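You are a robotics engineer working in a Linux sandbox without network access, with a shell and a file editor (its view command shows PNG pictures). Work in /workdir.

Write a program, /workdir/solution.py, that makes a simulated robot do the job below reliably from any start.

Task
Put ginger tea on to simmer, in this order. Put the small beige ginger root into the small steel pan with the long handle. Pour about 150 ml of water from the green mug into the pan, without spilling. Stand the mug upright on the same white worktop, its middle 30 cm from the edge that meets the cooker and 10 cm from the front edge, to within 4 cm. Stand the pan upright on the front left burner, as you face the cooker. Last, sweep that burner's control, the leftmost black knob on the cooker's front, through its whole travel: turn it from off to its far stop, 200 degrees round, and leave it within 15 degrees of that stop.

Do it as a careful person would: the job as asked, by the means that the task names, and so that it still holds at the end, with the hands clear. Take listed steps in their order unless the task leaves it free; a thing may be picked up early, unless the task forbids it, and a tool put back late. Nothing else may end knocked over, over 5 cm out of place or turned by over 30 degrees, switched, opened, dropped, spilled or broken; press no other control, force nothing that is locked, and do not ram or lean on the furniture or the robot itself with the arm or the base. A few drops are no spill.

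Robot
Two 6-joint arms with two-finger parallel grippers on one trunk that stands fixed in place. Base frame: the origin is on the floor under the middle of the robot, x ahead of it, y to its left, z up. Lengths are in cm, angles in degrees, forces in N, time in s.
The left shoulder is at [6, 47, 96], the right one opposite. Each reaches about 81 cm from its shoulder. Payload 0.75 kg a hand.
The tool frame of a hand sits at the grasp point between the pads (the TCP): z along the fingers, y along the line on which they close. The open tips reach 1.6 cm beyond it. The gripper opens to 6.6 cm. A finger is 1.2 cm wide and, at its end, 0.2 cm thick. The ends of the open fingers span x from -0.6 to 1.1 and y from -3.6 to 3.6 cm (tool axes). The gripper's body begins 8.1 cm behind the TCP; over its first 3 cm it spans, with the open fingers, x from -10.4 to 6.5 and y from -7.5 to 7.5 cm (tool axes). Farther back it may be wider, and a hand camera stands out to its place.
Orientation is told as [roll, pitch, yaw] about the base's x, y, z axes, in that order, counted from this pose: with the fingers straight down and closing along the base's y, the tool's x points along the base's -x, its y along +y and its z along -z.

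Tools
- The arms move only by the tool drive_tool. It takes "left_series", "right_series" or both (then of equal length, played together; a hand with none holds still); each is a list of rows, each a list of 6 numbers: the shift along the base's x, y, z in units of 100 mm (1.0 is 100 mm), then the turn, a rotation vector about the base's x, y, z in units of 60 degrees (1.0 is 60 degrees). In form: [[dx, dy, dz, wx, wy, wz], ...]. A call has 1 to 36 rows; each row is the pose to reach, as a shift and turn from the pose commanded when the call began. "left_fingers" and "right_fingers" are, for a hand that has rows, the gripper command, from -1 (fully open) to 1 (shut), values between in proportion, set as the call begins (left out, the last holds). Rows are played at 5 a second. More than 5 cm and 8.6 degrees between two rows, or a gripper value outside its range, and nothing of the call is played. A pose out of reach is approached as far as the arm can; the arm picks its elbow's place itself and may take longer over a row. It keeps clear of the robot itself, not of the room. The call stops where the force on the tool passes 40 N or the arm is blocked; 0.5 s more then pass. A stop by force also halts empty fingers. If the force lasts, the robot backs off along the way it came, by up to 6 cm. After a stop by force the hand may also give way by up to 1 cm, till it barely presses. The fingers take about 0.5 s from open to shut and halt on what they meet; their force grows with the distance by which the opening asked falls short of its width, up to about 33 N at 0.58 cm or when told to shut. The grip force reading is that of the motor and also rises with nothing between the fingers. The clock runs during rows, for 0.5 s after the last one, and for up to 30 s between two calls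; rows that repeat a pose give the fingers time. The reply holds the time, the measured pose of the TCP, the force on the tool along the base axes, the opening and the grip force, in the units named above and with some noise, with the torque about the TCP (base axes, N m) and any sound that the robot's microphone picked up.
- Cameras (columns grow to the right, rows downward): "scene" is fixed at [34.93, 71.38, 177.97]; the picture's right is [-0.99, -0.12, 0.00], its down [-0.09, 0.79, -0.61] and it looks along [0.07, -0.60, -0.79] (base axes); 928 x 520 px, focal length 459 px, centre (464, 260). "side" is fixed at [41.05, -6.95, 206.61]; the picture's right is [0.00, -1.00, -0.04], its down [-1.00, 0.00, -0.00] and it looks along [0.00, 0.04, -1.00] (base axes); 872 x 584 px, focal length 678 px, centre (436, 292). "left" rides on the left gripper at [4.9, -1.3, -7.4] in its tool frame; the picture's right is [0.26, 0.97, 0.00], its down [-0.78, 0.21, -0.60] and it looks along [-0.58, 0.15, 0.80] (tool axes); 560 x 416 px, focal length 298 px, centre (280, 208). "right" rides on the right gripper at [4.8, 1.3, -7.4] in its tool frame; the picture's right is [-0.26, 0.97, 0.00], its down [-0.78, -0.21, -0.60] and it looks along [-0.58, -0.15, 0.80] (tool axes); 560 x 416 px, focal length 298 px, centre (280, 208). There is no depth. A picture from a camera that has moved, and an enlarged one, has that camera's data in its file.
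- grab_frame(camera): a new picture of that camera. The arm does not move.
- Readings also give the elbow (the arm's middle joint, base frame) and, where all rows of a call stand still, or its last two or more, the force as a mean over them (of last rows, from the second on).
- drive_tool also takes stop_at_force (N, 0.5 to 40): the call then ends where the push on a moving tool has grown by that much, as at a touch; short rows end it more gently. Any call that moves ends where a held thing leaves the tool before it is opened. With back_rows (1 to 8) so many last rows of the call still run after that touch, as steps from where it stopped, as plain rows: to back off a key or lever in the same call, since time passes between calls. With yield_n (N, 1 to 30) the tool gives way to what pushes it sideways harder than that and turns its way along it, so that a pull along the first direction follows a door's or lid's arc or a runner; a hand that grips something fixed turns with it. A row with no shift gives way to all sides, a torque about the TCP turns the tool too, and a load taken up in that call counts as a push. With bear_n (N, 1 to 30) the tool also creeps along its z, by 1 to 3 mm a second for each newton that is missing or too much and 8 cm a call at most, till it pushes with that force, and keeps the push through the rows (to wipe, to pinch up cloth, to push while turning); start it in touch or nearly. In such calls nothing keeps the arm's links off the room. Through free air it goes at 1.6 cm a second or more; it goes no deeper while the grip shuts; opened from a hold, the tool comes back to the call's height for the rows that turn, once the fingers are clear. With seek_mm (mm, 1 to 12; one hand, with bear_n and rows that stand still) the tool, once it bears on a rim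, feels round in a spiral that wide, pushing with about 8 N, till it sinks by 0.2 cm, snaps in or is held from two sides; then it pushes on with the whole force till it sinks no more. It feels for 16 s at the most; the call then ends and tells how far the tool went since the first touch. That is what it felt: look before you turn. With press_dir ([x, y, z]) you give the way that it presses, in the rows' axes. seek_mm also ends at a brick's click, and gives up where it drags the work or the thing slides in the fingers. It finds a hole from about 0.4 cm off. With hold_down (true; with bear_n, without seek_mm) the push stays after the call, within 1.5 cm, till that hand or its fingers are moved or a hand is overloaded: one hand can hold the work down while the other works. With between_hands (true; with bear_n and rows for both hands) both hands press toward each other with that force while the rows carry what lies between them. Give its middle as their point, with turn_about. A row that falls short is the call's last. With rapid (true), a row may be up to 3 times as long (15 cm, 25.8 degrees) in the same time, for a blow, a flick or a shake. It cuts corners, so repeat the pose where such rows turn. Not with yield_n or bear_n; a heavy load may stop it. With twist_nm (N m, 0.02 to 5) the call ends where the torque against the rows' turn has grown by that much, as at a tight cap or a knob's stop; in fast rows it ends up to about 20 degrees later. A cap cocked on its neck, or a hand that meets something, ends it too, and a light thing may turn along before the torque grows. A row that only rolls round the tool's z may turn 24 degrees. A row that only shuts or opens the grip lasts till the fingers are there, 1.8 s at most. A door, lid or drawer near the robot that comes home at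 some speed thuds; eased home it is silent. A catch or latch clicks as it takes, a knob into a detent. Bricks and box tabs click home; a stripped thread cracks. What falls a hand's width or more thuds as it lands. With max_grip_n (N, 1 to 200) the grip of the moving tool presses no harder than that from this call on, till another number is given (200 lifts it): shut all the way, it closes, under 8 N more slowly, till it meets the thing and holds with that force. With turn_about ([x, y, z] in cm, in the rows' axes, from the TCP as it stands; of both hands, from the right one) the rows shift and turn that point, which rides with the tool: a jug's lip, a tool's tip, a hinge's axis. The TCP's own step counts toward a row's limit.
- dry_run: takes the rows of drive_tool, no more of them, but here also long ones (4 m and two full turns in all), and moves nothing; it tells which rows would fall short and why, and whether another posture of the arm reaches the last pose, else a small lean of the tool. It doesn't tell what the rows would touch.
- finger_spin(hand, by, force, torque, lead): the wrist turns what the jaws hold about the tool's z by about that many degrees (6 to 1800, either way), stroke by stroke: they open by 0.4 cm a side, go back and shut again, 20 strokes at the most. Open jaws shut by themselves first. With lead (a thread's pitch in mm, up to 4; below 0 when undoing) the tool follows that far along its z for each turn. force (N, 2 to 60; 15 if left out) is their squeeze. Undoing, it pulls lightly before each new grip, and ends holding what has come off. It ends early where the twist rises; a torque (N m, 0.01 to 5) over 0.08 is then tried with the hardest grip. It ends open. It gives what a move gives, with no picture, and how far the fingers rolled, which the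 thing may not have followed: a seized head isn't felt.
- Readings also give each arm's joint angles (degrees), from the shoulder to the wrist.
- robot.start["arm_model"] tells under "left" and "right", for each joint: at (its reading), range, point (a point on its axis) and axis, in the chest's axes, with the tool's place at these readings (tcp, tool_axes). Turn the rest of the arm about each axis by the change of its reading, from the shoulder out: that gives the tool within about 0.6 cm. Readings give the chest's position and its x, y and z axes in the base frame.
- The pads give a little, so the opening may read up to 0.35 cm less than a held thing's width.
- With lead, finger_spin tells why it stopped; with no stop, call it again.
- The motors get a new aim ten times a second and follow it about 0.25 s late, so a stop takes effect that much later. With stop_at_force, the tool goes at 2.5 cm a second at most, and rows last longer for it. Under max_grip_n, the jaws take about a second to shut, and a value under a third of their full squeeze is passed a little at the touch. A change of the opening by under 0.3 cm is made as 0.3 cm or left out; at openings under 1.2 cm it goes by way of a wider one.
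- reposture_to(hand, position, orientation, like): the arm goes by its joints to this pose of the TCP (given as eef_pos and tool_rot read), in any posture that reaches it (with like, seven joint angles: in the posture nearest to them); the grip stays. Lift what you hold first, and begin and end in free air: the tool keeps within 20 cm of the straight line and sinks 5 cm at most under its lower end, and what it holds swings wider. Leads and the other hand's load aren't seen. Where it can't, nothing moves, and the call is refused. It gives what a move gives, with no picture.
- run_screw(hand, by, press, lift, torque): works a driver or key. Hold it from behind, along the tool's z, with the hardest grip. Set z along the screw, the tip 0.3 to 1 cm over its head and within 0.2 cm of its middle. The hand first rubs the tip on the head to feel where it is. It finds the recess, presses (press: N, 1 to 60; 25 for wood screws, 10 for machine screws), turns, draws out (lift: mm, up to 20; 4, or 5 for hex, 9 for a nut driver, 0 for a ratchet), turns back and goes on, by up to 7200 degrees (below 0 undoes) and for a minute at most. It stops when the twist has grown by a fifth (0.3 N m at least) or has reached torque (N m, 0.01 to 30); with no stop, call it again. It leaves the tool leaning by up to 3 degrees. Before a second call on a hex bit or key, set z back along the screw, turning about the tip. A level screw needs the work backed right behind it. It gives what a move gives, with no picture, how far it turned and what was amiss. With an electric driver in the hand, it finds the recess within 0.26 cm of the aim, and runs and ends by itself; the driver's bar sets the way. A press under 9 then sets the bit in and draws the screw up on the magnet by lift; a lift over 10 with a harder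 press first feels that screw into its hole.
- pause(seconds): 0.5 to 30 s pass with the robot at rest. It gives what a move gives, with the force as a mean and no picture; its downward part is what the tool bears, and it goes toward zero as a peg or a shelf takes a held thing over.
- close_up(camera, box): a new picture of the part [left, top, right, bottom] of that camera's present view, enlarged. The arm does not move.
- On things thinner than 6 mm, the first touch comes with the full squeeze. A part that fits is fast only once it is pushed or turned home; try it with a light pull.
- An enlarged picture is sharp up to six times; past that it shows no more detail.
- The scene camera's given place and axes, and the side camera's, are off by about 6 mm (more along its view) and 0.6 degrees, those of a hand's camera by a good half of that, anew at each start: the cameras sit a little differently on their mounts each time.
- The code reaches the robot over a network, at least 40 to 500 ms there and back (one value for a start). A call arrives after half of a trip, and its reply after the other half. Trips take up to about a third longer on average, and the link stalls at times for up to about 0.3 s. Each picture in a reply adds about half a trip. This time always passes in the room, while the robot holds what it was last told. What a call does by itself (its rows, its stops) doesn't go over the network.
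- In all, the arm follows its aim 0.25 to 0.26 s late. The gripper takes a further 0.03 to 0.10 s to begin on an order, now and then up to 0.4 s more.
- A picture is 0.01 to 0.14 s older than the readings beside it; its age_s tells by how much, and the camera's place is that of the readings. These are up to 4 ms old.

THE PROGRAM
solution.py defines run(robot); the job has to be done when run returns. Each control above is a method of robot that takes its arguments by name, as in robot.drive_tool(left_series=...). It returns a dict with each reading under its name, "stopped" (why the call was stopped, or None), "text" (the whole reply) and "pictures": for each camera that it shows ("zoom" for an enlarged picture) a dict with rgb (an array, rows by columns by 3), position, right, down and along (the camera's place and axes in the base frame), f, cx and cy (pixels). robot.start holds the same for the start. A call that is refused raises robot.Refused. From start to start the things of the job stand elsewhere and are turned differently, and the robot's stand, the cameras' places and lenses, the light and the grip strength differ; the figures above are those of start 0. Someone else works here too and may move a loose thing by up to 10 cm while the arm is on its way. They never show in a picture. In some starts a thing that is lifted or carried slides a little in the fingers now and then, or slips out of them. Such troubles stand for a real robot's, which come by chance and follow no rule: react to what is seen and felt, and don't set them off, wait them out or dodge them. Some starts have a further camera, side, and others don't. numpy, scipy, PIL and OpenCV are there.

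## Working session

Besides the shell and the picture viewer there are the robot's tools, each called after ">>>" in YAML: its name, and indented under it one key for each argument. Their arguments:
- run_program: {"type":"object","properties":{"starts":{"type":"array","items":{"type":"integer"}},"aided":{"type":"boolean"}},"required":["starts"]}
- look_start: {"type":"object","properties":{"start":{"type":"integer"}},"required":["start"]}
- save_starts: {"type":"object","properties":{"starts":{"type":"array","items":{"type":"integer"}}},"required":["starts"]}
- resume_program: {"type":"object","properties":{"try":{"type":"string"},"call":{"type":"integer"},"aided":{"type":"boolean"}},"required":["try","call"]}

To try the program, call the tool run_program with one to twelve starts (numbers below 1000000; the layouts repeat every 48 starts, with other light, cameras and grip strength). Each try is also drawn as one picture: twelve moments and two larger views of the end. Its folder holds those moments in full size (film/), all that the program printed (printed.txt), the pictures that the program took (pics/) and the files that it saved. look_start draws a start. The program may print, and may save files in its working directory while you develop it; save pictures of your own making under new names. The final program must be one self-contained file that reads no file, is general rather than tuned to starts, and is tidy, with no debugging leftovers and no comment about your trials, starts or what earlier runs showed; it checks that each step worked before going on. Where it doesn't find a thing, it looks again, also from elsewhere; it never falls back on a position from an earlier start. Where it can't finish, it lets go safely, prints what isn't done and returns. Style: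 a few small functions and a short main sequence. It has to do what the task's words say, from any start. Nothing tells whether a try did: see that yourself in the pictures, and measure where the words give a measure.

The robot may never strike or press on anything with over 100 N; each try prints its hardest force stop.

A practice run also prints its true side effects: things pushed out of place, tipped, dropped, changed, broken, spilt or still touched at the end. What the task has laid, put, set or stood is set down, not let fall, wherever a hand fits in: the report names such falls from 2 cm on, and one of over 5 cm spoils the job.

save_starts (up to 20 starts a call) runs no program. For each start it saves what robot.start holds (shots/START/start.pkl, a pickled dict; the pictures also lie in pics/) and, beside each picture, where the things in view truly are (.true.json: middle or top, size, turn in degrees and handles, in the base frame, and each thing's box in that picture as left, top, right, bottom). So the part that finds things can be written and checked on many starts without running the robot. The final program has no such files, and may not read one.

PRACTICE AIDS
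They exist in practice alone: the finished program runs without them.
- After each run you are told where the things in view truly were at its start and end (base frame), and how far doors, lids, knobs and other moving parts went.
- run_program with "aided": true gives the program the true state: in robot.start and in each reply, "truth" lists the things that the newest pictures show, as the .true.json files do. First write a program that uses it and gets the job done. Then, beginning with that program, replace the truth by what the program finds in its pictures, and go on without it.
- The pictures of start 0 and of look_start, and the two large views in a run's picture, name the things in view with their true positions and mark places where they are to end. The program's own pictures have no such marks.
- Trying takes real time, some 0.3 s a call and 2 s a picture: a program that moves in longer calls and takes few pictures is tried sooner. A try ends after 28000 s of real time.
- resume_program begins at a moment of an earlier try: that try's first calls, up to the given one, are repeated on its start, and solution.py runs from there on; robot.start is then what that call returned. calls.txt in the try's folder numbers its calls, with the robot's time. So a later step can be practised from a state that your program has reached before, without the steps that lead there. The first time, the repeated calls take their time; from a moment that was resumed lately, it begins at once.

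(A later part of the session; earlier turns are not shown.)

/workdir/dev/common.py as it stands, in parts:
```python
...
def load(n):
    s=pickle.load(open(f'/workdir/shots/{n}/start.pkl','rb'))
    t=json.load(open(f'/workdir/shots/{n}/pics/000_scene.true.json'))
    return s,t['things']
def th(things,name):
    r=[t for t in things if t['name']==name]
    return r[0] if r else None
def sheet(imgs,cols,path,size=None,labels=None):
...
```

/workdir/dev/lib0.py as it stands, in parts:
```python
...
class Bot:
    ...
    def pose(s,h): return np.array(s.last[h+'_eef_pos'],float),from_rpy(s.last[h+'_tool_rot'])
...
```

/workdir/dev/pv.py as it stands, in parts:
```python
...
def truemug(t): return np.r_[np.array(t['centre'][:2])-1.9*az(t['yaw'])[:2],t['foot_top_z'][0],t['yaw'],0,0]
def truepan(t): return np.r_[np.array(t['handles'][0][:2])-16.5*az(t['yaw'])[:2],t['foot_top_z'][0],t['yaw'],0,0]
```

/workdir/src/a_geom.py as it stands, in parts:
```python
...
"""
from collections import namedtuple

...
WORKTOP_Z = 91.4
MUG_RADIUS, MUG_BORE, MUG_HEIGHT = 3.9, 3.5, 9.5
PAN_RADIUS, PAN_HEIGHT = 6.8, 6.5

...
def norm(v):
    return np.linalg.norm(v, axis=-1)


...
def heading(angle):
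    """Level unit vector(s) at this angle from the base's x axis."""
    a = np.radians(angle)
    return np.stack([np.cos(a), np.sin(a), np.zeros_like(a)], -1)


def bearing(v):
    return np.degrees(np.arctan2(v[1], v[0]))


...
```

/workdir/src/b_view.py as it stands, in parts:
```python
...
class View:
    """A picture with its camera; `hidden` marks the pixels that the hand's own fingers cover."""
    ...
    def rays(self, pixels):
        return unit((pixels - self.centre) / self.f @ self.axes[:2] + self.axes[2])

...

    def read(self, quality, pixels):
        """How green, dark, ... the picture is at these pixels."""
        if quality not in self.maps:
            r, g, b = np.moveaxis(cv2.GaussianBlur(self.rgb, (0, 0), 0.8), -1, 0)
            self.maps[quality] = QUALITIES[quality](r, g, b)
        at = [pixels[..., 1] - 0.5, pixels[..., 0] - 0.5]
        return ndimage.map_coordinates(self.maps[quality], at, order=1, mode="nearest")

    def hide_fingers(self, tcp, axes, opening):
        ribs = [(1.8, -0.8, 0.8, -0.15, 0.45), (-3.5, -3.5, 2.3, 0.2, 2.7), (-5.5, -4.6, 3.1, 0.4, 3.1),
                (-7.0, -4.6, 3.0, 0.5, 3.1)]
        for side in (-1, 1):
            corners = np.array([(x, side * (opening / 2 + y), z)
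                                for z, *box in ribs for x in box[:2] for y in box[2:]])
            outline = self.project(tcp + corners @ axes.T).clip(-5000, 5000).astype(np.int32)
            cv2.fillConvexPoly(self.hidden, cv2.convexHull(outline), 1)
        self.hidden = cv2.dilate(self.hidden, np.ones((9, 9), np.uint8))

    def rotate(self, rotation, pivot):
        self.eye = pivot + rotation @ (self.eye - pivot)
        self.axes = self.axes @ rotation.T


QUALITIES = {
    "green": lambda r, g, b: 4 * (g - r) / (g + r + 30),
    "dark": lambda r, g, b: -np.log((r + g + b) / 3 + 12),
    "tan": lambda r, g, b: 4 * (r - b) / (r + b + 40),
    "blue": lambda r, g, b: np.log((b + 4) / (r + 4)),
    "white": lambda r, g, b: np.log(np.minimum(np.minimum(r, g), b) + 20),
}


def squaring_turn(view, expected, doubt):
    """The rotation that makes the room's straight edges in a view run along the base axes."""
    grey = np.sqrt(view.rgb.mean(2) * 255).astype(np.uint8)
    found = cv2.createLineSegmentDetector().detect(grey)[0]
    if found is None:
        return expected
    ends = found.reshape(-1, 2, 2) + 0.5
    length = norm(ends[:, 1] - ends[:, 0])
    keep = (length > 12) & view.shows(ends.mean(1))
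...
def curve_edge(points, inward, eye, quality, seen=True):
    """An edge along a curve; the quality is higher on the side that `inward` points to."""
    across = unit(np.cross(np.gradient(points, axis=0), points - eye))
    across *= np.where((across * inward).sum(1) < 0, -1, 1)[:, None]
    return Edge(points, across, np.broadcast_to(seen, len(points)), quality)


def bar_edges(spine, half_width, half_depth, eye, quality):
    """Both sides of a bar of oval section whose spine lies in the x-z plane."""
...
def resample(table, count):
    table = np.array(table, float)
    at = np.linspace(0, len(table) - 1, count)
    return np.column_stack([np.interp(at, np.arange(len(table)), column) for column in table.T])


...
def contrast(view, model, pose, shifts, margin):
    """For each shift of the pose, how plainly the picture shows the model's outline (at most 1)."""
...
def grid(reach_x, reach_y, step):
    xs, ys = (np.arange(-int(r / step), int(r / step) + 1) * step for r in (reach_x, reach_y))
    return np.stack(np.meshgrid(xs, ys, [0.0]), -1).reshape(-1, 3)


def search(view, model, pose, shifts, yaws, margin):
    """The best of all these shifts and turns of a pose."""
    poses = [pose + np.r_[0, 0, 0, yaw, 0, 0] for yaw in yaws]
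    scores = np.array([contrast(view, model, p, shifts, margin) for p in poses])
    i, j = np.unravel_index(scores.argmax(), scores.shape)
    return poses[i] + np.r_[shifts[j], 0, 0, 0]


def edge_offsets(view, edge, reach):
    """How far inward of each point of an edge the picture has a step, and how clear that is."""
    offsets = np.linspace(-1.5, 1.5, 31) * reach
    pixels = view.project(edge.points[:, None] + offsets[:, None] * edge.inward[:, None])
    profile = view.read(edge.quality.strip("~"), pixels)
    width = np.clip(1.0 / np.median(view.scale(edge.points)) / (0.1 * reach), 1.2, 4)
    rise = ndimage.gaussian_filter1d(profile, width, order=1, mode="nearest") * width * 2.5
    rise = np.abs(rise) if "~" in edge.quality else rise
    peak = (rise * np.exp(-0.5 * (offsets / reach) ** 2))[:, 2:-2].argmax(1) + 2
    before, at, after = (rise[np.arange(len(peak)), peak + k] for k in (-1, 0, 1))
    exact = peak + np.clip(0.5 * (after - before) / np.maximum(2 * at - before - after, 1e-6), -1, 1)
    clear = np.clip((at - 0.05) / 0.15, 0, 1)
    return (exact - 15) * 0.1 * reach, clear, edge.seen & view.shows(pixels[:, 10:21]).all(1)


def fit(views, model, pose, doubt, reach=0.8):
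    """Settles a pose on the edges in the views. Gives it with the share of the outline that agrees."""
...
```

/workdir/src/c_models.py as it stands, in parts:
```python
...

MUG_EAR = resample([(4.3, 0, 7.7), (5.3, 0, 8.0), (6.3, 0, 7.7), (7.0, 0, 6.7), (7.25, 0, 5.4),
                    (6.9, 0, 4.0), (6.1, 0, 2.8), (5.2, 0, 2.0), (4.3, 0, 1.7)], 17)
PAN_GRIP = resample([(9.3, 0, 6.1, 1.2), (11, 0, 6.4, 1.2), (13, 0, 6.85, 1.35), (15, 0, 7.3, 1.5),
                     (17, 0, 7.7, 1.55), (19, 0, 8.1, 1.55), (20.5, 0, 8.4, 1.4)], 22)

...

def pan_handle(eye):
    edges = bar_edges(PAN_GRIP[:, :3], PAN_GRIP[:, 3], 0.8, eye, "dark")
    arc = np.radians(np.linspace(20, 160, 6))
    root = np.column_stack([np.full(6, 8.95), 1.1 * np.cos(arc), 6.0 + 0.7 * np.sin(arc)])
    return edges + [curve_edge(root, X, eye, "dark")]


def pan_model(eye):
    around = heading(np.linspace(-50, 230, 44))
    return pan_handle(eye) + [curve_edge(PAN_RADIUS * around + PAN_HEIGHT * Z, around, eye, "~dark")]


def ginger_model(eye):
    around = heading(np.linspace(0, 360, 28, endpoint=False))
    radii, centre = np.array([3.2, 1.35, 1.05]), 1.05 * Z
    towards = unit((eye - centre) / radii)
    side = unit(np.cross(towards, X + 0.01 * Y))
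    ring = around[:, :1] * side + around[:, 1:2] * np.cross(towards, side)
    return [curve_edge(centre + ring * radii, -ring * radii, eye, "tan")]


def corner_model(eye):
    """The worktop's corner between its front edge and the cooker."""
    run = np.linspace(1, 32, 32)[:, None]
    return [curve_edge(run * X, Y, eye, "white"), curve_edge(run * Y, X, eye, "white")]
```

View /workdir/dev/a.png

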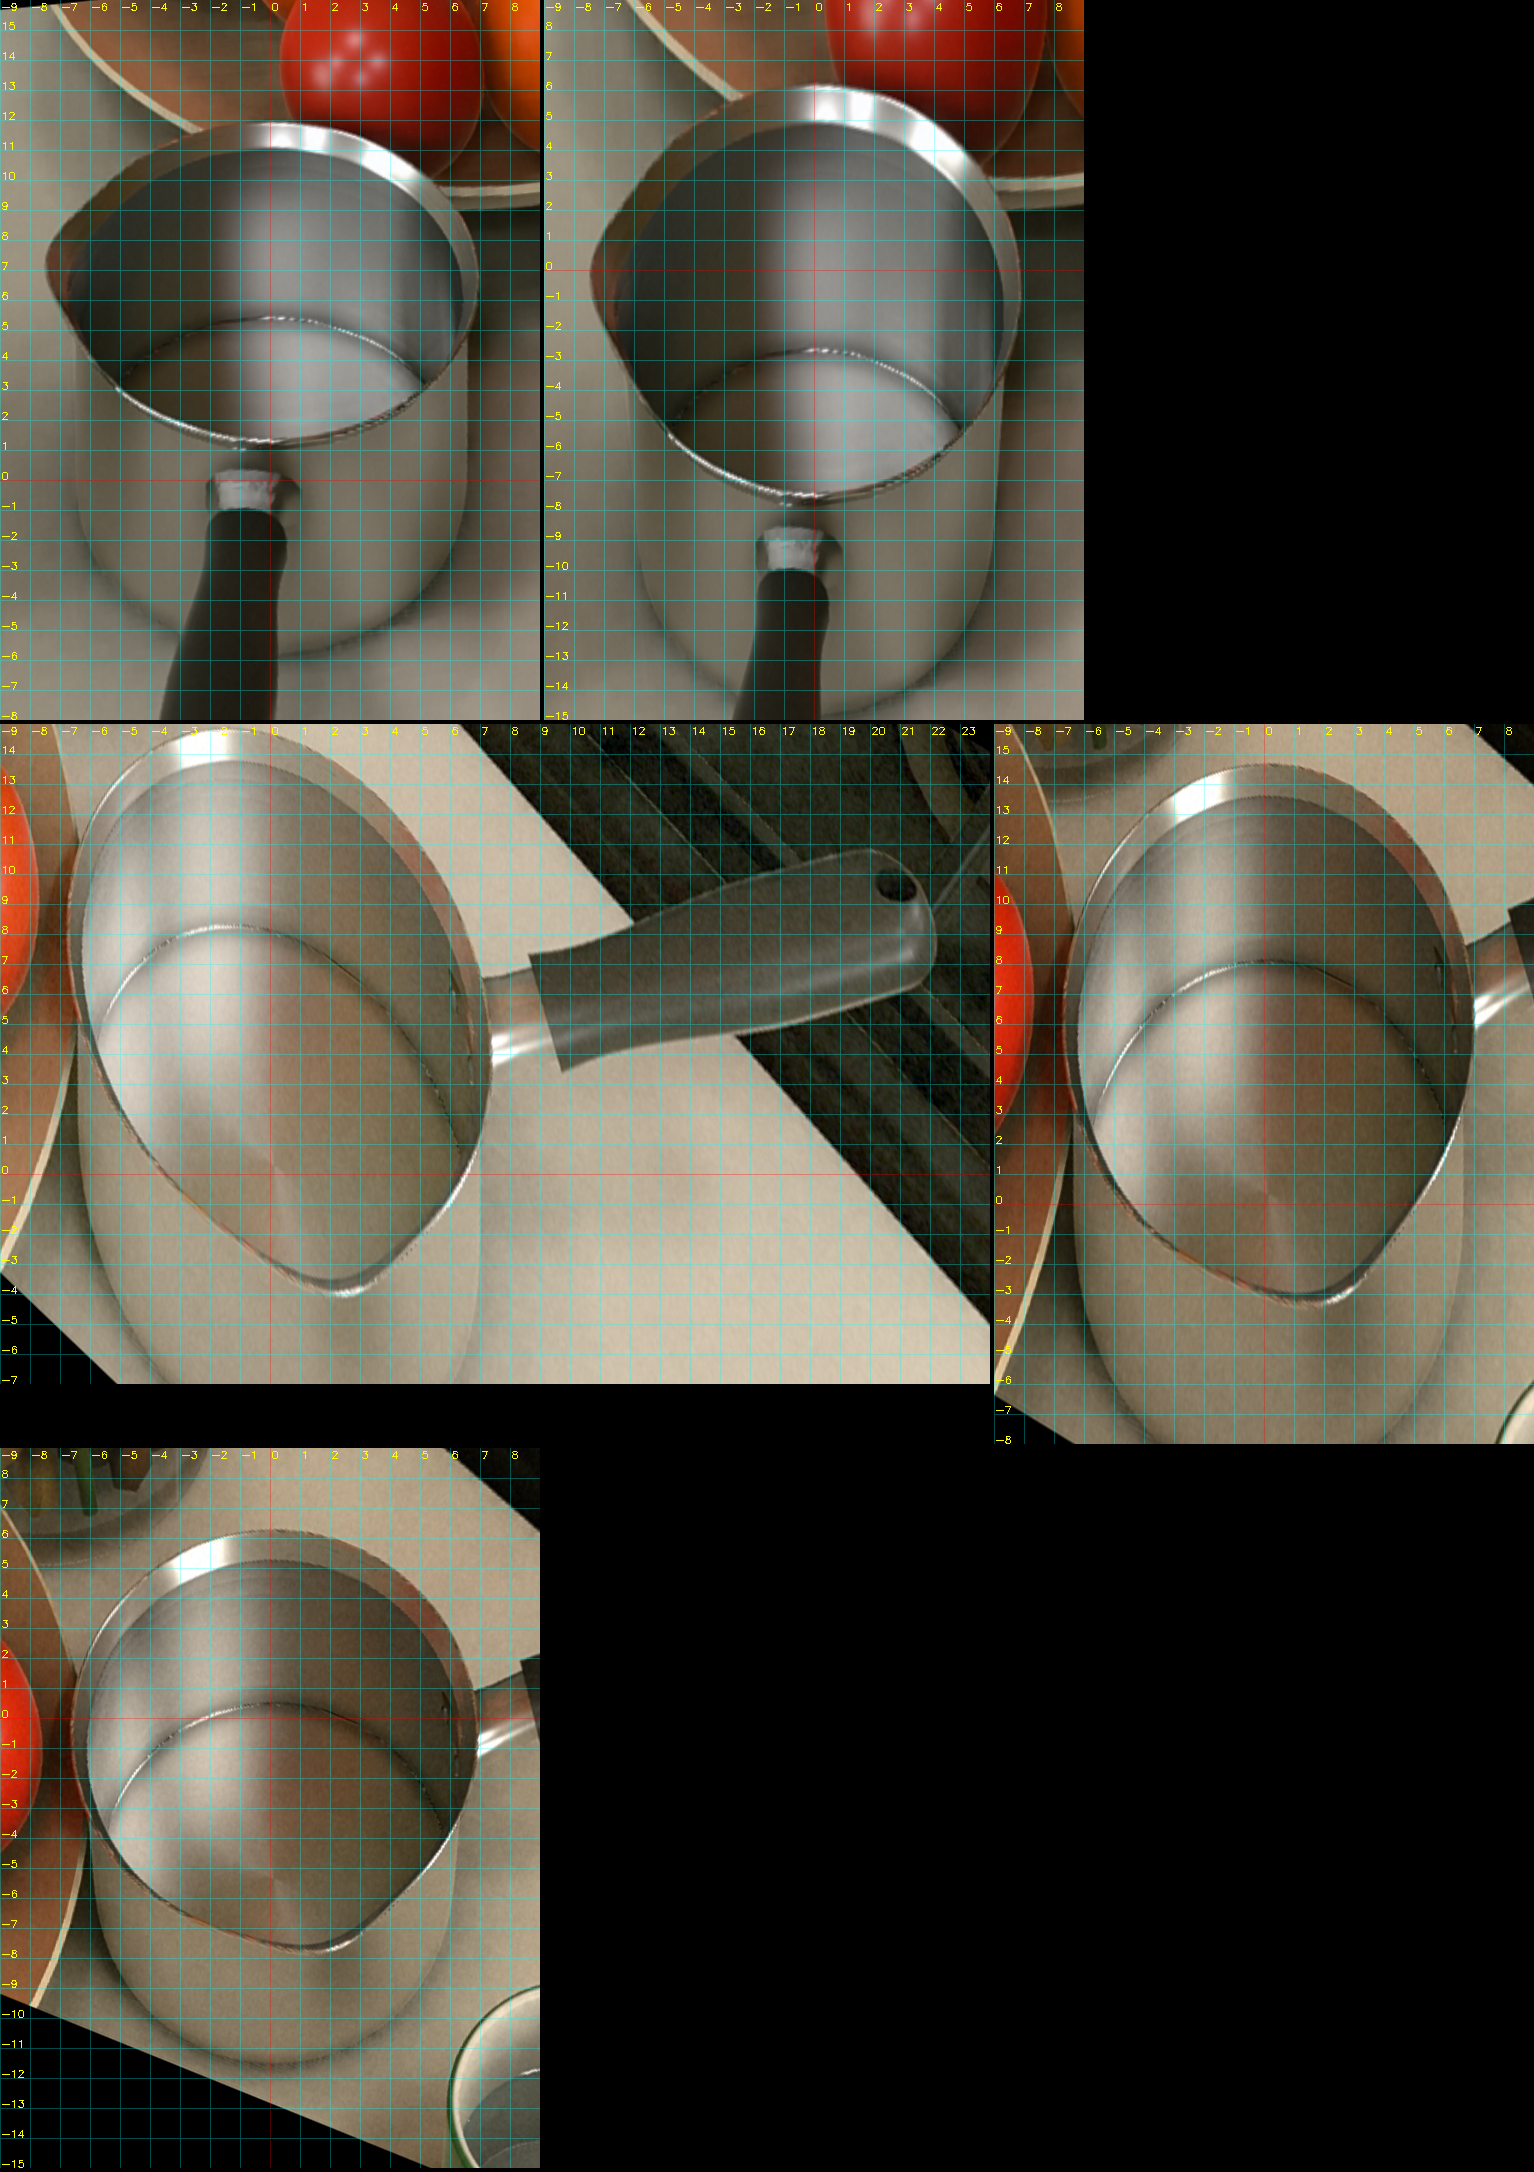

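```bash
cd /workdir && python3 - <<'EOF'
import re
p='src/c_models.py'; s=open(p).read()
s=s.replace("""MUG_EAR = resample([(4.3, 0, 7.7), (5.3, 0, 8.0), (6.3, 0, 7.7), (7.0, 0, 6.7), (7.25, 0, 5.4),
                    (6.9, 0, 4.0), (6.1, 0, 2.8), (5.2, 0, 2.0), (4.3, 0, 1.7)], 17)
PAN_GRIP = resample([(9.3, 0, 6.1, 1.2), (11, 0, 6.4, 1.2), (13, 0, 6.85, 1.35), (15, 0, 7.3, 1.5),
                     (17, 0, 7.7, 1.55), (19, 0, 8.1, 1.55), (20.5, 0, 8.4, 1.4)], 22)""",
"""MUG_EAR = resample([(4.3, 0, 7.7), (5.3, 0, 8.05), (6.3, 0, 7.75), (6.95, 0, 6.8), (7.15, 0, 5.5),
                    (6.75, 0, 4.1), (6.0, 0, 3.0), (5.2, 0, 2.3), (4.3, 0, 1.95)], 17)
PAN_GRIP = resample([(9.4, 0, 5.5, 1.2), (11, 0, 5.95, 1.15), (13, 0, 6.5, 1.33), (15, 0, 7.1, 1.48),
                     (17, 0, 7.65, 1.52), (19, 0, 8.2, 1.5), (20.3, 0, 8.55, 1.4)], 22)""")
a=s.index('def pan_handle'); b=s.index('def ginger_model')
s=s[:a]+'''def pan_handle(eye):
    edges = bar_edges(PAN_GRIP[:, :3], PAN_GRIP[:, 3], 1.05, eye, "dark")
    arc = np.radians(np.linspace(20, 160, 6))
    root = np.column_stack([9.1 - 0.25 * np.sin(arc), 1.1 * np.cos(arc), 5.4 + 0.9 * np.sin(arc)])
    return edges + [curve_edge(root, X, eye, "dark")]


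def pan_model(eye):
    angles = np.linspace(-180, 180, 48, endpoint=False)
    spout = 0.85 * np.exp(-((angles + 90) / 17) ** 2)
    rim = (PAN_RADIUS + spout)[:, None] * heading(angles) + PAN_HEIGHT * Z
    far = heading(bearing(eye) + 180 + np.linspace(-70, 70, 16))
    floor = 6.1 * far + 0.5 * Z
    at_rim = floor + (eye - floor) * (PAN_HEIGHT - 0.5) / max(eye[2] - 0.5, 0.1)
    return pan_handle(eye) + [curve_edge(rim, -heading(angles), eye, "~dark"),
                              curve_edge(floor, Z, eye, "~dark", norm(at_rim[:, :2]) < 6)]


'''+s[b:]
open(p,'w').write(s)
p='src/a_geom.py'; s=open(p).read()
s=s.replace("PAN_RADIUS, PAN_HEIGHT = 6.8, 6.5","PAN_RADIUS, PAN_HEIGHT = 6.8, 6.9").replace("3.9, 3.5, 9.5","3.87, 3.5, 9.5")
open(p,'w').write(s)
p='dev/pv.py'; s=open(p).read()
s=s.replace("-16.5*az","-16.0*az"); open(p,'w').write(s)
EOF
cat > dev/t4.py <<'EOF'
from pv import *
import time
ims=[]
N=sorted(int(os.path.basename(p)) for p in glob.glob('/workdir/shots/*'))
cam=sys.argv[1]
def hide_cooker(v,c):
    import copy
    v=copy.copy(v); uu,vv=np.meshgrid(np.arange(v.size[0])+.5,np.arange(v.size[1])+.5)
    r=v.rays(np.dstack([uu,vv])); P=v.eye+r*((WORKTOP_Z-v.eye[2])/np.minimum(r[...,2],-1e-3))[...,None]
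    v.hidden=v.hidden|(P[...,1]<c[1]+0.3); return v
for n in N[:int(sys.argv[2])]:
    s,T=load(n); t0=time.time()
    v=View(s['pictures'][cam]); v.rotate(squaring_turn(v,np.eye(3),0.5),v.eye)
    tc=np.r_[np.array(th(T,'left worktop')['top'])-[13,32,0],0,0,0]
    c=search(v,corner_model,np.r_[38,-5,WORKTOP_Z,0,0,0],grid(20,35,.7),[0],0.8); c,cs=fit([v],corner_model,c,[2,2,0,0,0,0])
    mid=c+[20,22,0,0,0,0]
    m=search(v,mug_body,mid,grid(19,22,.8),[0],0.7); m=search(v,mug_model,m,grid(1.2,1.2,.4),range(0,360,10),0.4); m,ms=fit([v],mug_model,m,[2,2,0,15,0,0],.6)
    w=hide_cooker(v,c)
    p=search(w,pan_model,mid,grid(19,20,.8),range(0,360,8),0.7); p=search(w,pan_model,p,grid(1.2,1.2,.3),range(-8,9,2),0.3); p,ps=fit([w],pan_model,p,[2,2,0,15,0,0],.5)
    g=search(v,ginger_model,mid-[4,4,0,0,0,0],grid(15,17,.6),range(0,180,15),0.6); g,gs=fit([v],ginger_model,g,[2,2,0,15,0,0],.6)
    tg=th(T,'ginger root')
    e=lambda q,t,k=360:np.r_[(q-t)[:2],(q[3]-t[3]+k/2)%k-k/2].round(1)
    R=[e(c,tc),e(m,truemug(th(T,'mug'))),e(p,truepan(th(T,'milk pan'))),e(g,np.r_[tg['centre'],tg['yaw'],0,0],180)]
    bad=[np.abs(r[:2]-R[0][:2]).max()>1.2 or abs(r[2])>8 for r in R[1:]]
    print(n,R[0][:2],round(cs,2),'m',R[1],round(ms,2),'p',R[2],round(ps,2),'g',R[3],round(gs,2),round(time.time()-t0,1),'BAD' if any(bad) else '')
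EOF
cd dev && python3 t4.py scene 20
```

```text
0 [0.4 1.6] 0.88 m [-0.   0.7 -4.8] 0.34 p [  8.4 -12.1 -96.1] 0.31 g [0.2 1.3 0. ] 0.67 3.1 BAD
1 [-2.6 -0.4] 0.91 m [-0.5 -0.5  1. ] 0.44 p [-0.2 -0.6 -0.2] 0.75 g [-0.5 -0.7 -1.7] 0.76 3.0 BAD
2 [0.4 0.2] 0.85 m [-0.3 -0.4 -1.8] 0.37 p [  -5.3  -13.8 -145.3] 0.22 g [-0.1 -0.4 -1.6] 0.59 3.1 BAD
3 [1.  0.6] 0.97 m [0.6 0.7 3.4] 0.38 p [ 0.9  0.5 -0.6] 0.72 g [ 0.7  0.2 -1.2] 0.57 3.0 
4 [-0.7  1. ] 0.97 m [0.  1.2 3.7] 0.4 p [ 0.3  1.  -0.6] 0.65 g [-0.1  0.7 -0.9] 0.71 3.0 
5 [-0.5  0.7] 0.91 m [-0.3  0.9  3.8] 0.38 p [-0.1  0.7 -0.3] 0.57 g [-0.2  0.3  1.2] 0.54 3.0 
6 [-0.3  1.2] 0.89 m [ 0.1  0.5 -1.4] 0.35 p [ -24.7  -11.4 -129.3] 0.3 g [0.1 0.8 2. ] 0.45 3.1 BAD
7 [ 0.7 -0.2] 0.9 m [ 0.2 -0.2  3. ] 0.38 p [ 0.5 -0.3 -0.5] 0.7 g [ 0.4 -0.9  2. ] 0.55 2.9 
8 [-0.8  0.8] 0.84 m [-0.4 -0.2 -4.1] 0.35 p [   8.3   -9.8 -125.8] 0.32 g [-0.3  0.3  2.4] 0.54 3.0 BAD
9 [-0.3  0.4] 0.87 m [-0.2 -0.  -0.7] 0.43 p [ 0.  -0.2 -0.3] 0.62 g [-0.2  0.1  0.8] 0.76 3.2 
10 [-1.   0.9] 0.99 m [0.2 1.  3.8] 0.39 p [ 0.5  0.8 -0.4] 0.62 g [ 0.1  0.6 -1. ] 0.72 2.9 BAD
11 [ 0.7 -0.4] 0.91 m [ 0.3 -0.4  3.6] 0.36 p [ 0.4 -0.6 -0.5] 0.64 g [ 0.3 -0.6  2.1] 0.55 3.0 
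12 [-2.3 -0.3] 0.99 m [-0.9 -0.5  4.5] 0.35 p [-0.9 -0.6 -0.4] 0.63 g [-1.  -0.7 -2.1] 0.66 2.9 BAD
13 [0.1 0.3] 0.92 m [-0.3  0.3  2. ] 0.39 p [-0.   0.2 -0.3] 0.7 g [-0.4 -0.2 -2.5] 0.76 3.0 
14 [1.3 0. ] 0.87 m [0.8 0.  2.4] 0.39 p [ 1.1 -0.1 -0.4] 0.71 g [ 0.8 -0.3  1.7] 0.84 3.0 
15 [-0.2  0.1] 0.84 m [-0.3 -0.4 -1.6] 0.33 p [   9.   -10.3 -125.3] 0.37 g [-0.2 -0.3  2.3] 0.64 3.0 BAD
16 [-0.7 -0.4] 0.99 m [ 0.4 -0.6  5.9] 0.34 p [ 0.2 -0.8 -0.6] 0.59 g [ 0.2 -0.9 -0.9] 0.57 2.9 
17 [-0.3  1.6] 0.97 m [-0.4  1.5  2.9] 0.36 p [-0.1  1.4 -0.4] 0.72 g [-0.4  1.2  0.4] 0.74 3.0 
18 [-1.4  0.4] 0.56 m [-0.2 -0.3 -1.4] 0.33 p [ -24.2  -16.  -104.4] 0.37 g [-0.2 -0.2  3. ] 0.56 3.0 BAD
19 [-0.1  2.2] 0.86 m [ 0.1  1.2 -4.6] 0.34 p [   7.3   -8.3 -134.5] 0.32 g [0.2 1.8 2.4] 0.53 3.0 BAD
```

```bash
cd /workdir && python3 - <<'EOF'
p='src/b_view.py'; s=open(p).read()
a=s.index('    def read(self'); b=s.index('    def hide_fingers')
s=s[:a]+'''    def read(self, quality, pixels):
        """How green, dark, ... the picture is at these pixels, for the light that falls there."""
        if quality not in self.maps:
            light = cv2.blur(self.rgb.mean(2), (61, 61)) + 25
            self.maps[quality] = QUALITIES[quality](*np.moveaxis(cv2.GaussianBlur(self.rgb, (0, 0), 0.7), -1, 0)) / light
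        at = [pixels[..., 1] - 0.5, pixels[..., 0] - 0.5]
        return ndimage.map_coordinates(self.maps[quality], at, order=1, mode="nearest")

    def without_cooker(self, corner):
        """The same view with all to the right of the worktop hidden."""
        view = copy.copy(self)
        rays = self.rays(np.dstack(np.meshgrid(*(np.arange(n) + 0.5 for n in self.size))))
        beside = self.eye[1] + rays[..., 1] * (corner[2] - self.eye[2]) / np.minimum(rays[..., 2], -1e-3)
        view.hidden = self.hidden | (beside < corner[1] + 0.8)
        return view

'''+s[b:]
a=s.index('QUALITIES = {'); b=s.index('def squaring_turn')
s=s[:a]+'''QUALITIES = {
    "green": lambda r, g, b: 3 * (g - r),
    "dark": lambda r, g, b: -0.45 * (r + g + b),
    "tan": lambda r, g, b: 2.5 * (0.8 * r - b),
    "white": lambda r, g, b: 1.3 * np.minimum(np.minimum(r, g), b),
}


'''+s[b:]
a=s.index('def search('); b=s.index('def edge_offsets')
s=s[:a]+'''def candidates(view, model, pose, shifts, yaws, margin, count):
    """The best few, well apart, of all these shifts and turns of a pose."""
    poses = [pose + np.r_[0, 0, 0, yaw, 0, 0] for yaw in yaws]
    scores = np.array([contrast(view, model, p, shifts, margin) for p in poses])
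    found = []
    for _ in range(count):
        i, j = np.unravel_index(scores.argmax(), scores.shape)
        found.append(poses[i] + np.r_[shifts[j], 0, 0, 0])
        scores[:, norm(shifts - shifts[j]) < 1.5] = -1
    return found


def search(view, model, pose, shifts, yaws, margin):
    return candidates(view, model, pose, shifts, yaws, margin, 1)[0]


'''+s[b:]
open(p,'w').write(s)
p='src/a_geom.py'; s=open(p).read()
s=s.replace("from collections","import copy\nfrom collections"); open(p,'w').write(s)
p='src/c_models.py'; s=open(p).read()
s=s.replace('''def pan_model(eye):
    angles = np.linspace(-180, 180, 48, endpoint=False)
    spout = 0.85 * np.exp(-((angles + 90) / 17) ** 2)
''','''def pan_bowl(eye, spout=0.0):
    angles = np.linspace(-180, 180, 48, endpoint=False)
    spout = spout * np.exp(-((angles + 90) / 17) ** 2)
''').replace('''    return pan_handle(eye) + [curve_edge(rim, -heading(angles), eye, "~dark"),
                              curve_edge(floor, Z, eye, "~dark", norm(at_rim[:, :2]) < 6)]
''','''    return [curve_edge(rim, -heading(angles), eye, "~dark"),
            curve_edge(floor, Z, eye, "~dark", norm(at_rim[:, :2]) < 6)]


def pan_model(eye):
    return pan_handle(eye) + pan_bowl(eye, spout=0.85)
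''').replace('''    return [curve_edge(run * X, Y, eye, "white"), curve_edge(run * Y, X, eye, "white")]''',
'''    slab = 2.9 * Z * (eye[0] < 0)
    return [curve_edge(run * X + 0.4 * Y, Y, eye, "white"), curve_edge(run * Y - slab, X + Z * (eye[0] < 0), eye, "white")]''')
open(p,'w').write(s)
p='dev/t4.py'; s=open(p).read()
s=s.replace("w=hide_cooker(v,c)","w=v.without_cooker(c)")
s=s.replace("    p=search(w,pan_model,mid,grid(19,20,.8),range(0,360,8),0.7); p=search(w,pan_model,p,grid(1.2,1.2,.3),range(-8,9,2),0.3); p,ps=fit([w],pan_model,p,[2,2,0,15,0,0],.5)",
"""    F=[fit([w],pan_model,search(w,pan_model,q,grid(.6,.6,.3),range(0,360,4),0.35),[2,2,0,15,0,0],.5) for q in candidates(v,pan_bowl,mid+[4,0,0,0,0,0],grid(18,18,.35),[0],0.25,6)]
    k=np.argmax([f[1] for f in F]); p,ps=F[k]; sec=max([f[1] for f in F if norm(f[0][:2]-p[:2])>2]+[0])""")
s=s.replace("round(ps,2),","round(ps,2),k,round(sec,2),").replace("    print(n,R[0]","    ALL.append(np.r_[np.concatenate(R),cs,ms,ps,sec,gs])\n    if any(bad) or k>1: print(n,R[0]").replace("ims=[]","ALL=[]")
s+="A=np.array(ALL);print('med',np.median(A,0));print('sd ',A.std(0));print('min',A.min(0));print('max',A.max(0))\n"
open(p,'w').write(s)
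EOF
cd dev && (python3 t4.py scene 60 > o1.txt & python3 t4.py side 60 > o2.txt; wait; cat o1.txt o2.txt)
```

```text
16 [ 0.5 -0.7] 0.96 m [ 0.3 -0.8  3.7] 0.48 p [ 0.1 -0.8 -0.4] 0.7 5 0.29 g [ 0.2 -0.6 -0.2] 0.6 2.0 
31 [ -3.  -30.8] 0.77 m [ 27.3 -11.7 179. ] 0.21 p [ -7.3 -38.4 106.5] 0.35 5 0.26 g [-0.2  0.3 -1.1] 0.68 1.9 BAD
45 [0.2 0. ] 0.93 m [  27.    10.2 -128.3] 0.29 p [ 0.2 -0.3  0.1] 0.7 0 0.34 g [-0.  -0.1  0.3] 0.67 1.8 BAD
med [ 0.45  0.15  0.    0.1   0.    0.9   0.15  0.   -0.1   0.1   0.1   0.35  0.93  0.53  0.72  0.33  0.7 ]
sd  [ 0.62  4.01  0.    4.89  2.08 28.44  1.05  4.97 13.66  0.4   0.53  1.55  0.08  0.07  0.07  0.04  0.09]
min [  -3.    -30.8     0.     -1.    -11.7  -128.3    -7.3   -38.4    -0.6    -1.     -0.9    -4.3     0.57    0.21    0.35    0.25    0.5 ]
max [  1.4    1.9    0.    27.3   10.2  179.     1.3    1.6  106.5    1.1    1.5    3.8    0.98   0.62   0.8    0.43   0.84]
0 [-0.1  0.1] 0.9 m [  23.2   18.  -129. ] 0.27 p [-0.3  0.8 -0.1] 0.73 0 0.24 g [-0.5  0.8  0.8] 0.8 1.9 BAD
1 [0.3 0.6] 0.92 m [  24.    17.7 -131.5] 0.31 p [ 0.1  0.5 -0.2] 0.76 0 0.37 g [-0.1  0.4 -0.9] 0.8 1.9 BAD
2 [0.5 0.3] 0.8 m [  23.1   16.5 -121.7] 0.19 p [-0.   0.1 -0.3] 0.73 0 0.27 g [0.  0.  0.7] 0.71 1.9 BAD
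3 [0.6 0.1] 0.84 m [  23.    16.4 -141.2] 0.21 p [ 0.1 -0.1 -0.2] 0.69 0 0.25 g [ 0.1 -0.   0.8] 0.61 1.9 BAD
4 [0.9 0.2] 0.95 m [ 24.1  17.4 -80.9] 0.19 p [ 0.7  0.3 -0.3] 0.67 0 0.24 g [0.4 0.2 0.4] 0.77 1.9 BAD
6 [0.2 0.2] 0.88 m [ 23.3  17.1 -81. ] 0.21 p [-0.   0.1 -0.3] 0.67 0 0.28 g [-0.6  2.1  0.7] 0.36 1.8 BAD
7 [0.3 0.7] 0.86 m [ 26.5  10.7 -10.1] 0.29 p [-0.2  0.4 -0.1] 0.73 0 0.36 g [ -2.   -2.7 -39.9] 0.46 1.8 BAD
8 [ 0.2 -0.5] 0.8 m [  26.7   11.1 -110.1] 0.32 p [ 0.   0.3 -0.3] 0.71 0 0.3 g [-0.3  0.3  0.2] 0.74 1.8 BAD
9 [ 1.3 -0.2] 0.81 m [ 24.6  17.  -78.8] 0.21 p [ 1.  -0.2 -0.3] 0.69 0 0.24 g [ 0.9 -0.2  0.9] 0.66 1.8 BAD
10 [0.8 0.3] 0.95 m [  23.3   16.6 -141.9] 0.18 p [ 0.6  0.3 -0.3] 0.75 0 0.28 g [0.3 0.2 0.8] 0.77 1.9 BAD
11 [0.5 0.3] 0.63 m [26.7 10.3 -8.2] 0.32 p [ 0.   0.  -0.1] 0.77 0 0.29 g [ -0.5  -1.6 -17. ] 0.51 1.8 BAD
12 [0.5 0.1] 0.97 m [  23.6   16.7 -126.8] 0.19 p [ 0.2  0.1 -0.3] 0.7 0 0.29 g [-0.   0.1  0.1] 0.76 1.9 BAD
13 [0.7 0.5] 0.91 m [ 24.7  12.3 -43.6] 0.28 p [ 0.3  0.4 -0.2] 0.74 0 0.24 g [ 0.2  0.3 -2.1] 0.7 1.9 BAD
14 [-0.1 -0.8] 0.83 m [ 23.1  17.  117.6] 0.21 p [-0.4 -0.1 -0.2] 0.75 0 0.23 g [-0.6 -0.1  0.9] 0.67 1.9 BAD
15 [0.5 0. ] 0.97 m [  30.1   -2.8 -139.4] 0.25 p [ 0.3 -0.  -0.2] 0.79 0 0.28 g [ 0.1 -0.1 -0.7] 0.67 2.0 BAD
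16 [0.7 0.5] 0.86 m [  24.7    4.  -136.8] 0.33 p [ 0.3  0.3 -0.1] 0.67 0 0.25 g [ 0.3  0.3 -2.5] 0.6 1.9 BAD
17 [ 0.5 -0. ] 0.91 m [  24.7    3.7 -137.9] 0.37 p [ 0.3 -0.2 -0.3] 0.7 0 0.25 g [-0.  -0.1 -0.3] 0.74 2.0 BAD
18 [-0.2  0.2] 0.64 m [  24.8    3.6 -132.3] 0.27 p [ 0.1 -0.1 -0.2] 0.75 0 0.24 g [-0.2  0.1  3.5] 0.49 1.9 BAD
19 [ 0.3 -0.8] 0.86 m [  23.2   15.8 -117.4] 0.23 p [-0.  -0.9 -0.2] 0.74 0 0.19 g [-0.2 -0.9 -0.3] 0.78 2.0 BAD
20 [0.1 0.2] 0.81 m [ 23.4  17.  116. ] 0.2 p [-0.1  0.1 -0.2] 0.75 0 0.27 g [-0.3  0.1  0.2] 0.78 1.8 BAD
21 [ 0.5 -0.2] 0.81 m [ 27.3  10.6 148.7] 0.3 p [ 0.3 -0.3 -0.2] 0.68 0 0.25 g [ 0.1 -0.3 -0.3] 0.76 1.9 BAD
22 [0.5 0.1] 0.95 m [  22.9   16.3 -140.7] 0.19 p [ 0.1 -0.  -0.2] 0.68 0 0.26 g [ 0.  -0.1  0.4] 0.61 1.9 BAD
23 [0.5 0.1] 0.85 m [  23.    16.4 -144.9] 0.27 p [ 0.1  0.  -0.2] 0.73 0 0.34 g [-0.  -0.   0.3] 0.67 1.9 BAD
24 [ 0.1 -0.5] 0.9 m [  25.2   10.5 -102. ] 0.27 p [-0.1  0.2 -0.2] 0.72 0 0.31 g [-0.2  0.3  1.3] 0.69 2.0 BAD
25 [0.6 0.4] 0.93 m [ 26.4  10.3 161.4] 0.28 p [ 0.1  0.1 -0.1] 0.74 0 0.36 g [0.1 0.2 1.3] 0.7 2.0 BAD
26 [0.8 0.6] 0.86 m [26.9 10.8 74.4] 0.32 p [ 0.2  0.3 -0.1] 0.77 0 0.28 g [ 0.3  0.4 -0.5] 0.76 1.9 BAD
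27 [0.5 0.2] 0.58 m [ 27.   10.1 158.7] 0.28 p [ 0.2 -0.  -0.1] 0.76 0 0.3 g [  0.1  -2.4 -33.7] 0.32 1.8 BAD
28 [-0. -0.] 0.86 m [ 23.3  16.9 116.8] 0.2 p [-0.4 -0.3 -0.2] 0.77 0 0.24 g [-0.5 -0.3  0.5] 0.8 1.8 BAD
30 [0.3 0.1] 0.93 m [  22.6   16.5 -139.7] 0.21 p [-0.1  0.  -0.3] 0.7 0 0.29 g [-0.2  0.   0.8] 0.57 1.9 BAD
31 [ 0.5 -0.8] 0.78 m [ 23.9  16.9 114.3] 0.27 p [ 0.2 -0.  -0.3] 0.7 0 0.22 g [-0.   0.  -0.4] 0.74 1.9 BAD
32 [0.9 0.3] 0.82 m [  24.6    2.4 -130.8] 0.29 p [ 0.6  0.3 -0.2] 0.75 0 0.31 g [0.4 0.2 0.7] 0.81 1.9 BAD
33 [0.5 0.1] 0.85 m [ 26.9  11.3 158.6] 0.25 p [ 0.1  0.8 -0.3] 0.76 0 0.25 g [ 0.   0.9 -0.2] 0.64 1.8 BAD
34 [0.9 0.6] 0.85 m [  24.8    4.  -137.2] 0.31 p [ 0.4  0.3 -0.1] 0.73 0 0.3 g [ 0.4  0.5 -0.2] 0.66 1.8 BAD
35 [-0.3  0.3] 0.86 m [  23.3    2.4 -130.9] 0.3 p [-0.5  0.3 -0.2] 0.76 0 0.36 g [-0.8  0.2 -0.7] 0.78 1.9 BAD
37 [ 0.4 -0.5] 0.92 m [  23.2   16.7 -125.3] 0.31 p [ 0.1  0.2 -0.3] 0.74 0 0.25 g [-0.1  0.2  0.4] 0.76 1.9 BAD
38 [0.5 0.2] 0.85 m [ 26.7  10.5 159.4] 0.35 p [ 0.2  0.1 -0.3] 0.74 0 0.23 g [-0.   0.1 -0. ] 0.68 1.8 BAD
39 [0.5 0. ] 0.81 m [ 26.9  10.3 -81.8] 0.31 p [-0.  -0.2 -0.2] 0.7 0 0.23 g [-0.1 -0.2  0.4] 0.68 1.8 BAD
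40 [0.5 0.7] 0.81 m [26.8 10.8 73.2] 0.3 p [ 0.   0.4 -0.2] 0.8 0 0.31 g [-0.   0.5  0.1] 0.75 1.8 BAD
41 [-0.4  0.4] 0.91 m [ 22.5  17.1 -78.4] 0.25 p [-0.7  0.3 -0.2] 0.75 0 0.35 g [-0.9  0.3 -0.5] 0.73 1.8 BAD
42 [0.1 0.6] 0.87 m [  24.     4.2 -137.3] 0.32 p [-0.3  0.4 -0.1] 0.72 0 0.29 g [-0.4  0.5 -0.5] 0.46 1.8 BAD
43 [0.8 0. ] 0.95 m [  23.1   16.5 -139.9] 0.21 p [ 0.5 -0.  -0.3] 0.74 0 0.28 g [ 0.2 -0.1 -1.5] 0.67 2.2 BAD
44 [0.7 0.1] 0.9 m [  23.5    1.6 -131.1] 0.18 p [ 0.3  0.1 -0.2] 0.71 0 0.29 g [ 0.1 -0.  -0.7] 0.76 1.9 BAD
45 [-0.   0.1] 0.87 m [ 25.7  10.2 -95.6] 0.28 p [-0.2 -0.1 -0.3] 0.76 0 0.32 g [-0.4 -0.1 -0.4] 0.76 1.9 BAD
46 [ 0.5 -0.7] 0.82 m [ 27.   10.8 143.7] 0.23 p [ 0.3  0.2 -0.3] 0.65 0 0.24 g [-0.   0.1  0.7] 0.79 1.9 BAD
47 [0.1 0.1] 0.91 m [ 23.3  16.8 117.6] 0.16 p [-0.3  0.  -0.2] 0.67 0 0.26 g [-0.5  0.   0.3] 0.58 1.8 BAD
48 [ 0.5 -0.3] 0.94 m [  23.6   16.4 -118.9] 0.27 p [ 0.3 -0.3 -0.3] 0.72 0 0.3 g [ 0.1 -0.4  1.1] 0.67 1.8 BAD
49 [0.3 0.1] 0.9 m [  26.9   10.3 -153.5] 0.29 p [-0.  -0.2 -0.1] 0.76 0 0.28 g [-0.  -0.1 -1.6] 0.74 1.9 BAD
50 [0.7 0. ] 0.74 m [  23.    16.2 -140.9] 0.23 p [ 0.3 -0.1 -0.2] 0.73 0 0.27 g [ 0.2 -0.2  0.1] 0.77 1.8 BAD
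1000 [ 0.7 -0.7] 0.85 m [ 24.1  17.1 117.4] 0.21 p [ 0.5  0.1 -0.2] 0.68 0 0.24 g [0.3 0.1 0.2] 0.64 1.8 BAD
1001 [ 0.4 -0.1] 0.94 m [ 23.7  16.8 117.4] 0.19 p [ 0.1 -0.1 -0.2] 0.73 0 0.29 g [-0.  -0.2 -0.4] 0.69 1.8 BAD
5003 [1.  0.9] 0.45 m [ 27.   11.  159.4] 0.29 p [ 0.3  0.6 -0.2] 0.75 0 0.21 g [0.3 0.7 0.3] 0.77 1.7 BAD
31415 [0.7 0.2] 0.93 m [ 23.8  16.9 118.4] 0.17 p [ 0.4  0.1 -0.2] 0.7 0 0.29 g [0.2 0.1 0.9] 0.69 1.8 BAD
77777 [0.5 0.1] 0.8 m [ 26.9  10.5 157.7] 0.35 p [ 0.3 -0.  -0.2] 0.73 0 0.36 g [ 0.  -0.  -0.2] 0.74 1.8 BAD
123456 [ 0.3 -1.3] 0.91 m [  26.6   10.  -110.2] 0.32 p [-0.1 -0.6 -0.2] 0.73 0 0.33 g [-0.2 -0.6  1. ] 0.74 1.9 BAD
500001 [-0.3  0.2] 0.7 m [  23.5    3.8 -138.7] 0.3 p [-0.6 -0.  -0. ] 0.69 0 0.31 g [-0.8  0.1  0.1] 0.62 1.8 BAD
900002 [1.1 0.7] 0.92 m [  24.8    4.1 -140.8] 0.28 p [ 0.8  0.4 -0.3] 0.67 0 0.26 g [ 0.6  0.5 -0. ] 0.65 1.8 BAD
999999 [0.9 0.4] 0.92 m [ 24.1  17.2 119.9] 0.17 p [ 0.5  0.3 -0.2] 0.73 0 0.26 g [0.3 0.2 0.4] 0.78 1.7 BAD
med [  0.5    0.1    0.    24.05  11.05 -88.7    0.1    0.1   -0.2    0.     0.1    0.15   0.86   0.27   0.73   0.28   0.7 ]
sd  [  0.35   0.44   0.     5.59   5.8  116.89   0.33   0.3    0.07   0.43   0.66   7.01   0.1    0.08   0.04   0.04   0.1 ]
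min [  -0.4    -1.3     0.     -0.     -2.8  -153.5    -0.7    -0.9    -0.3    -2.     -2.7   -39.9     0.45    0.16    0.58    0.19    0.32]
max [  1.3    0.9    0.    30.1   18.   161.4    1.     0.8   -0.     0.9    2.1    3.5    0.97   0.55   0.8    0.37   0.81]
```

```bash
cd /workdir && python3 -c "
import sys; sys.path.insert(0,'dev')
from common import *
sheet([load(n)[0]['pictures']['scene']['rgb'] for n in (31,45,18,24)],2,'dev/a.png',(700,392),[31,45,18,24])
"
```

```text
(no output)
```

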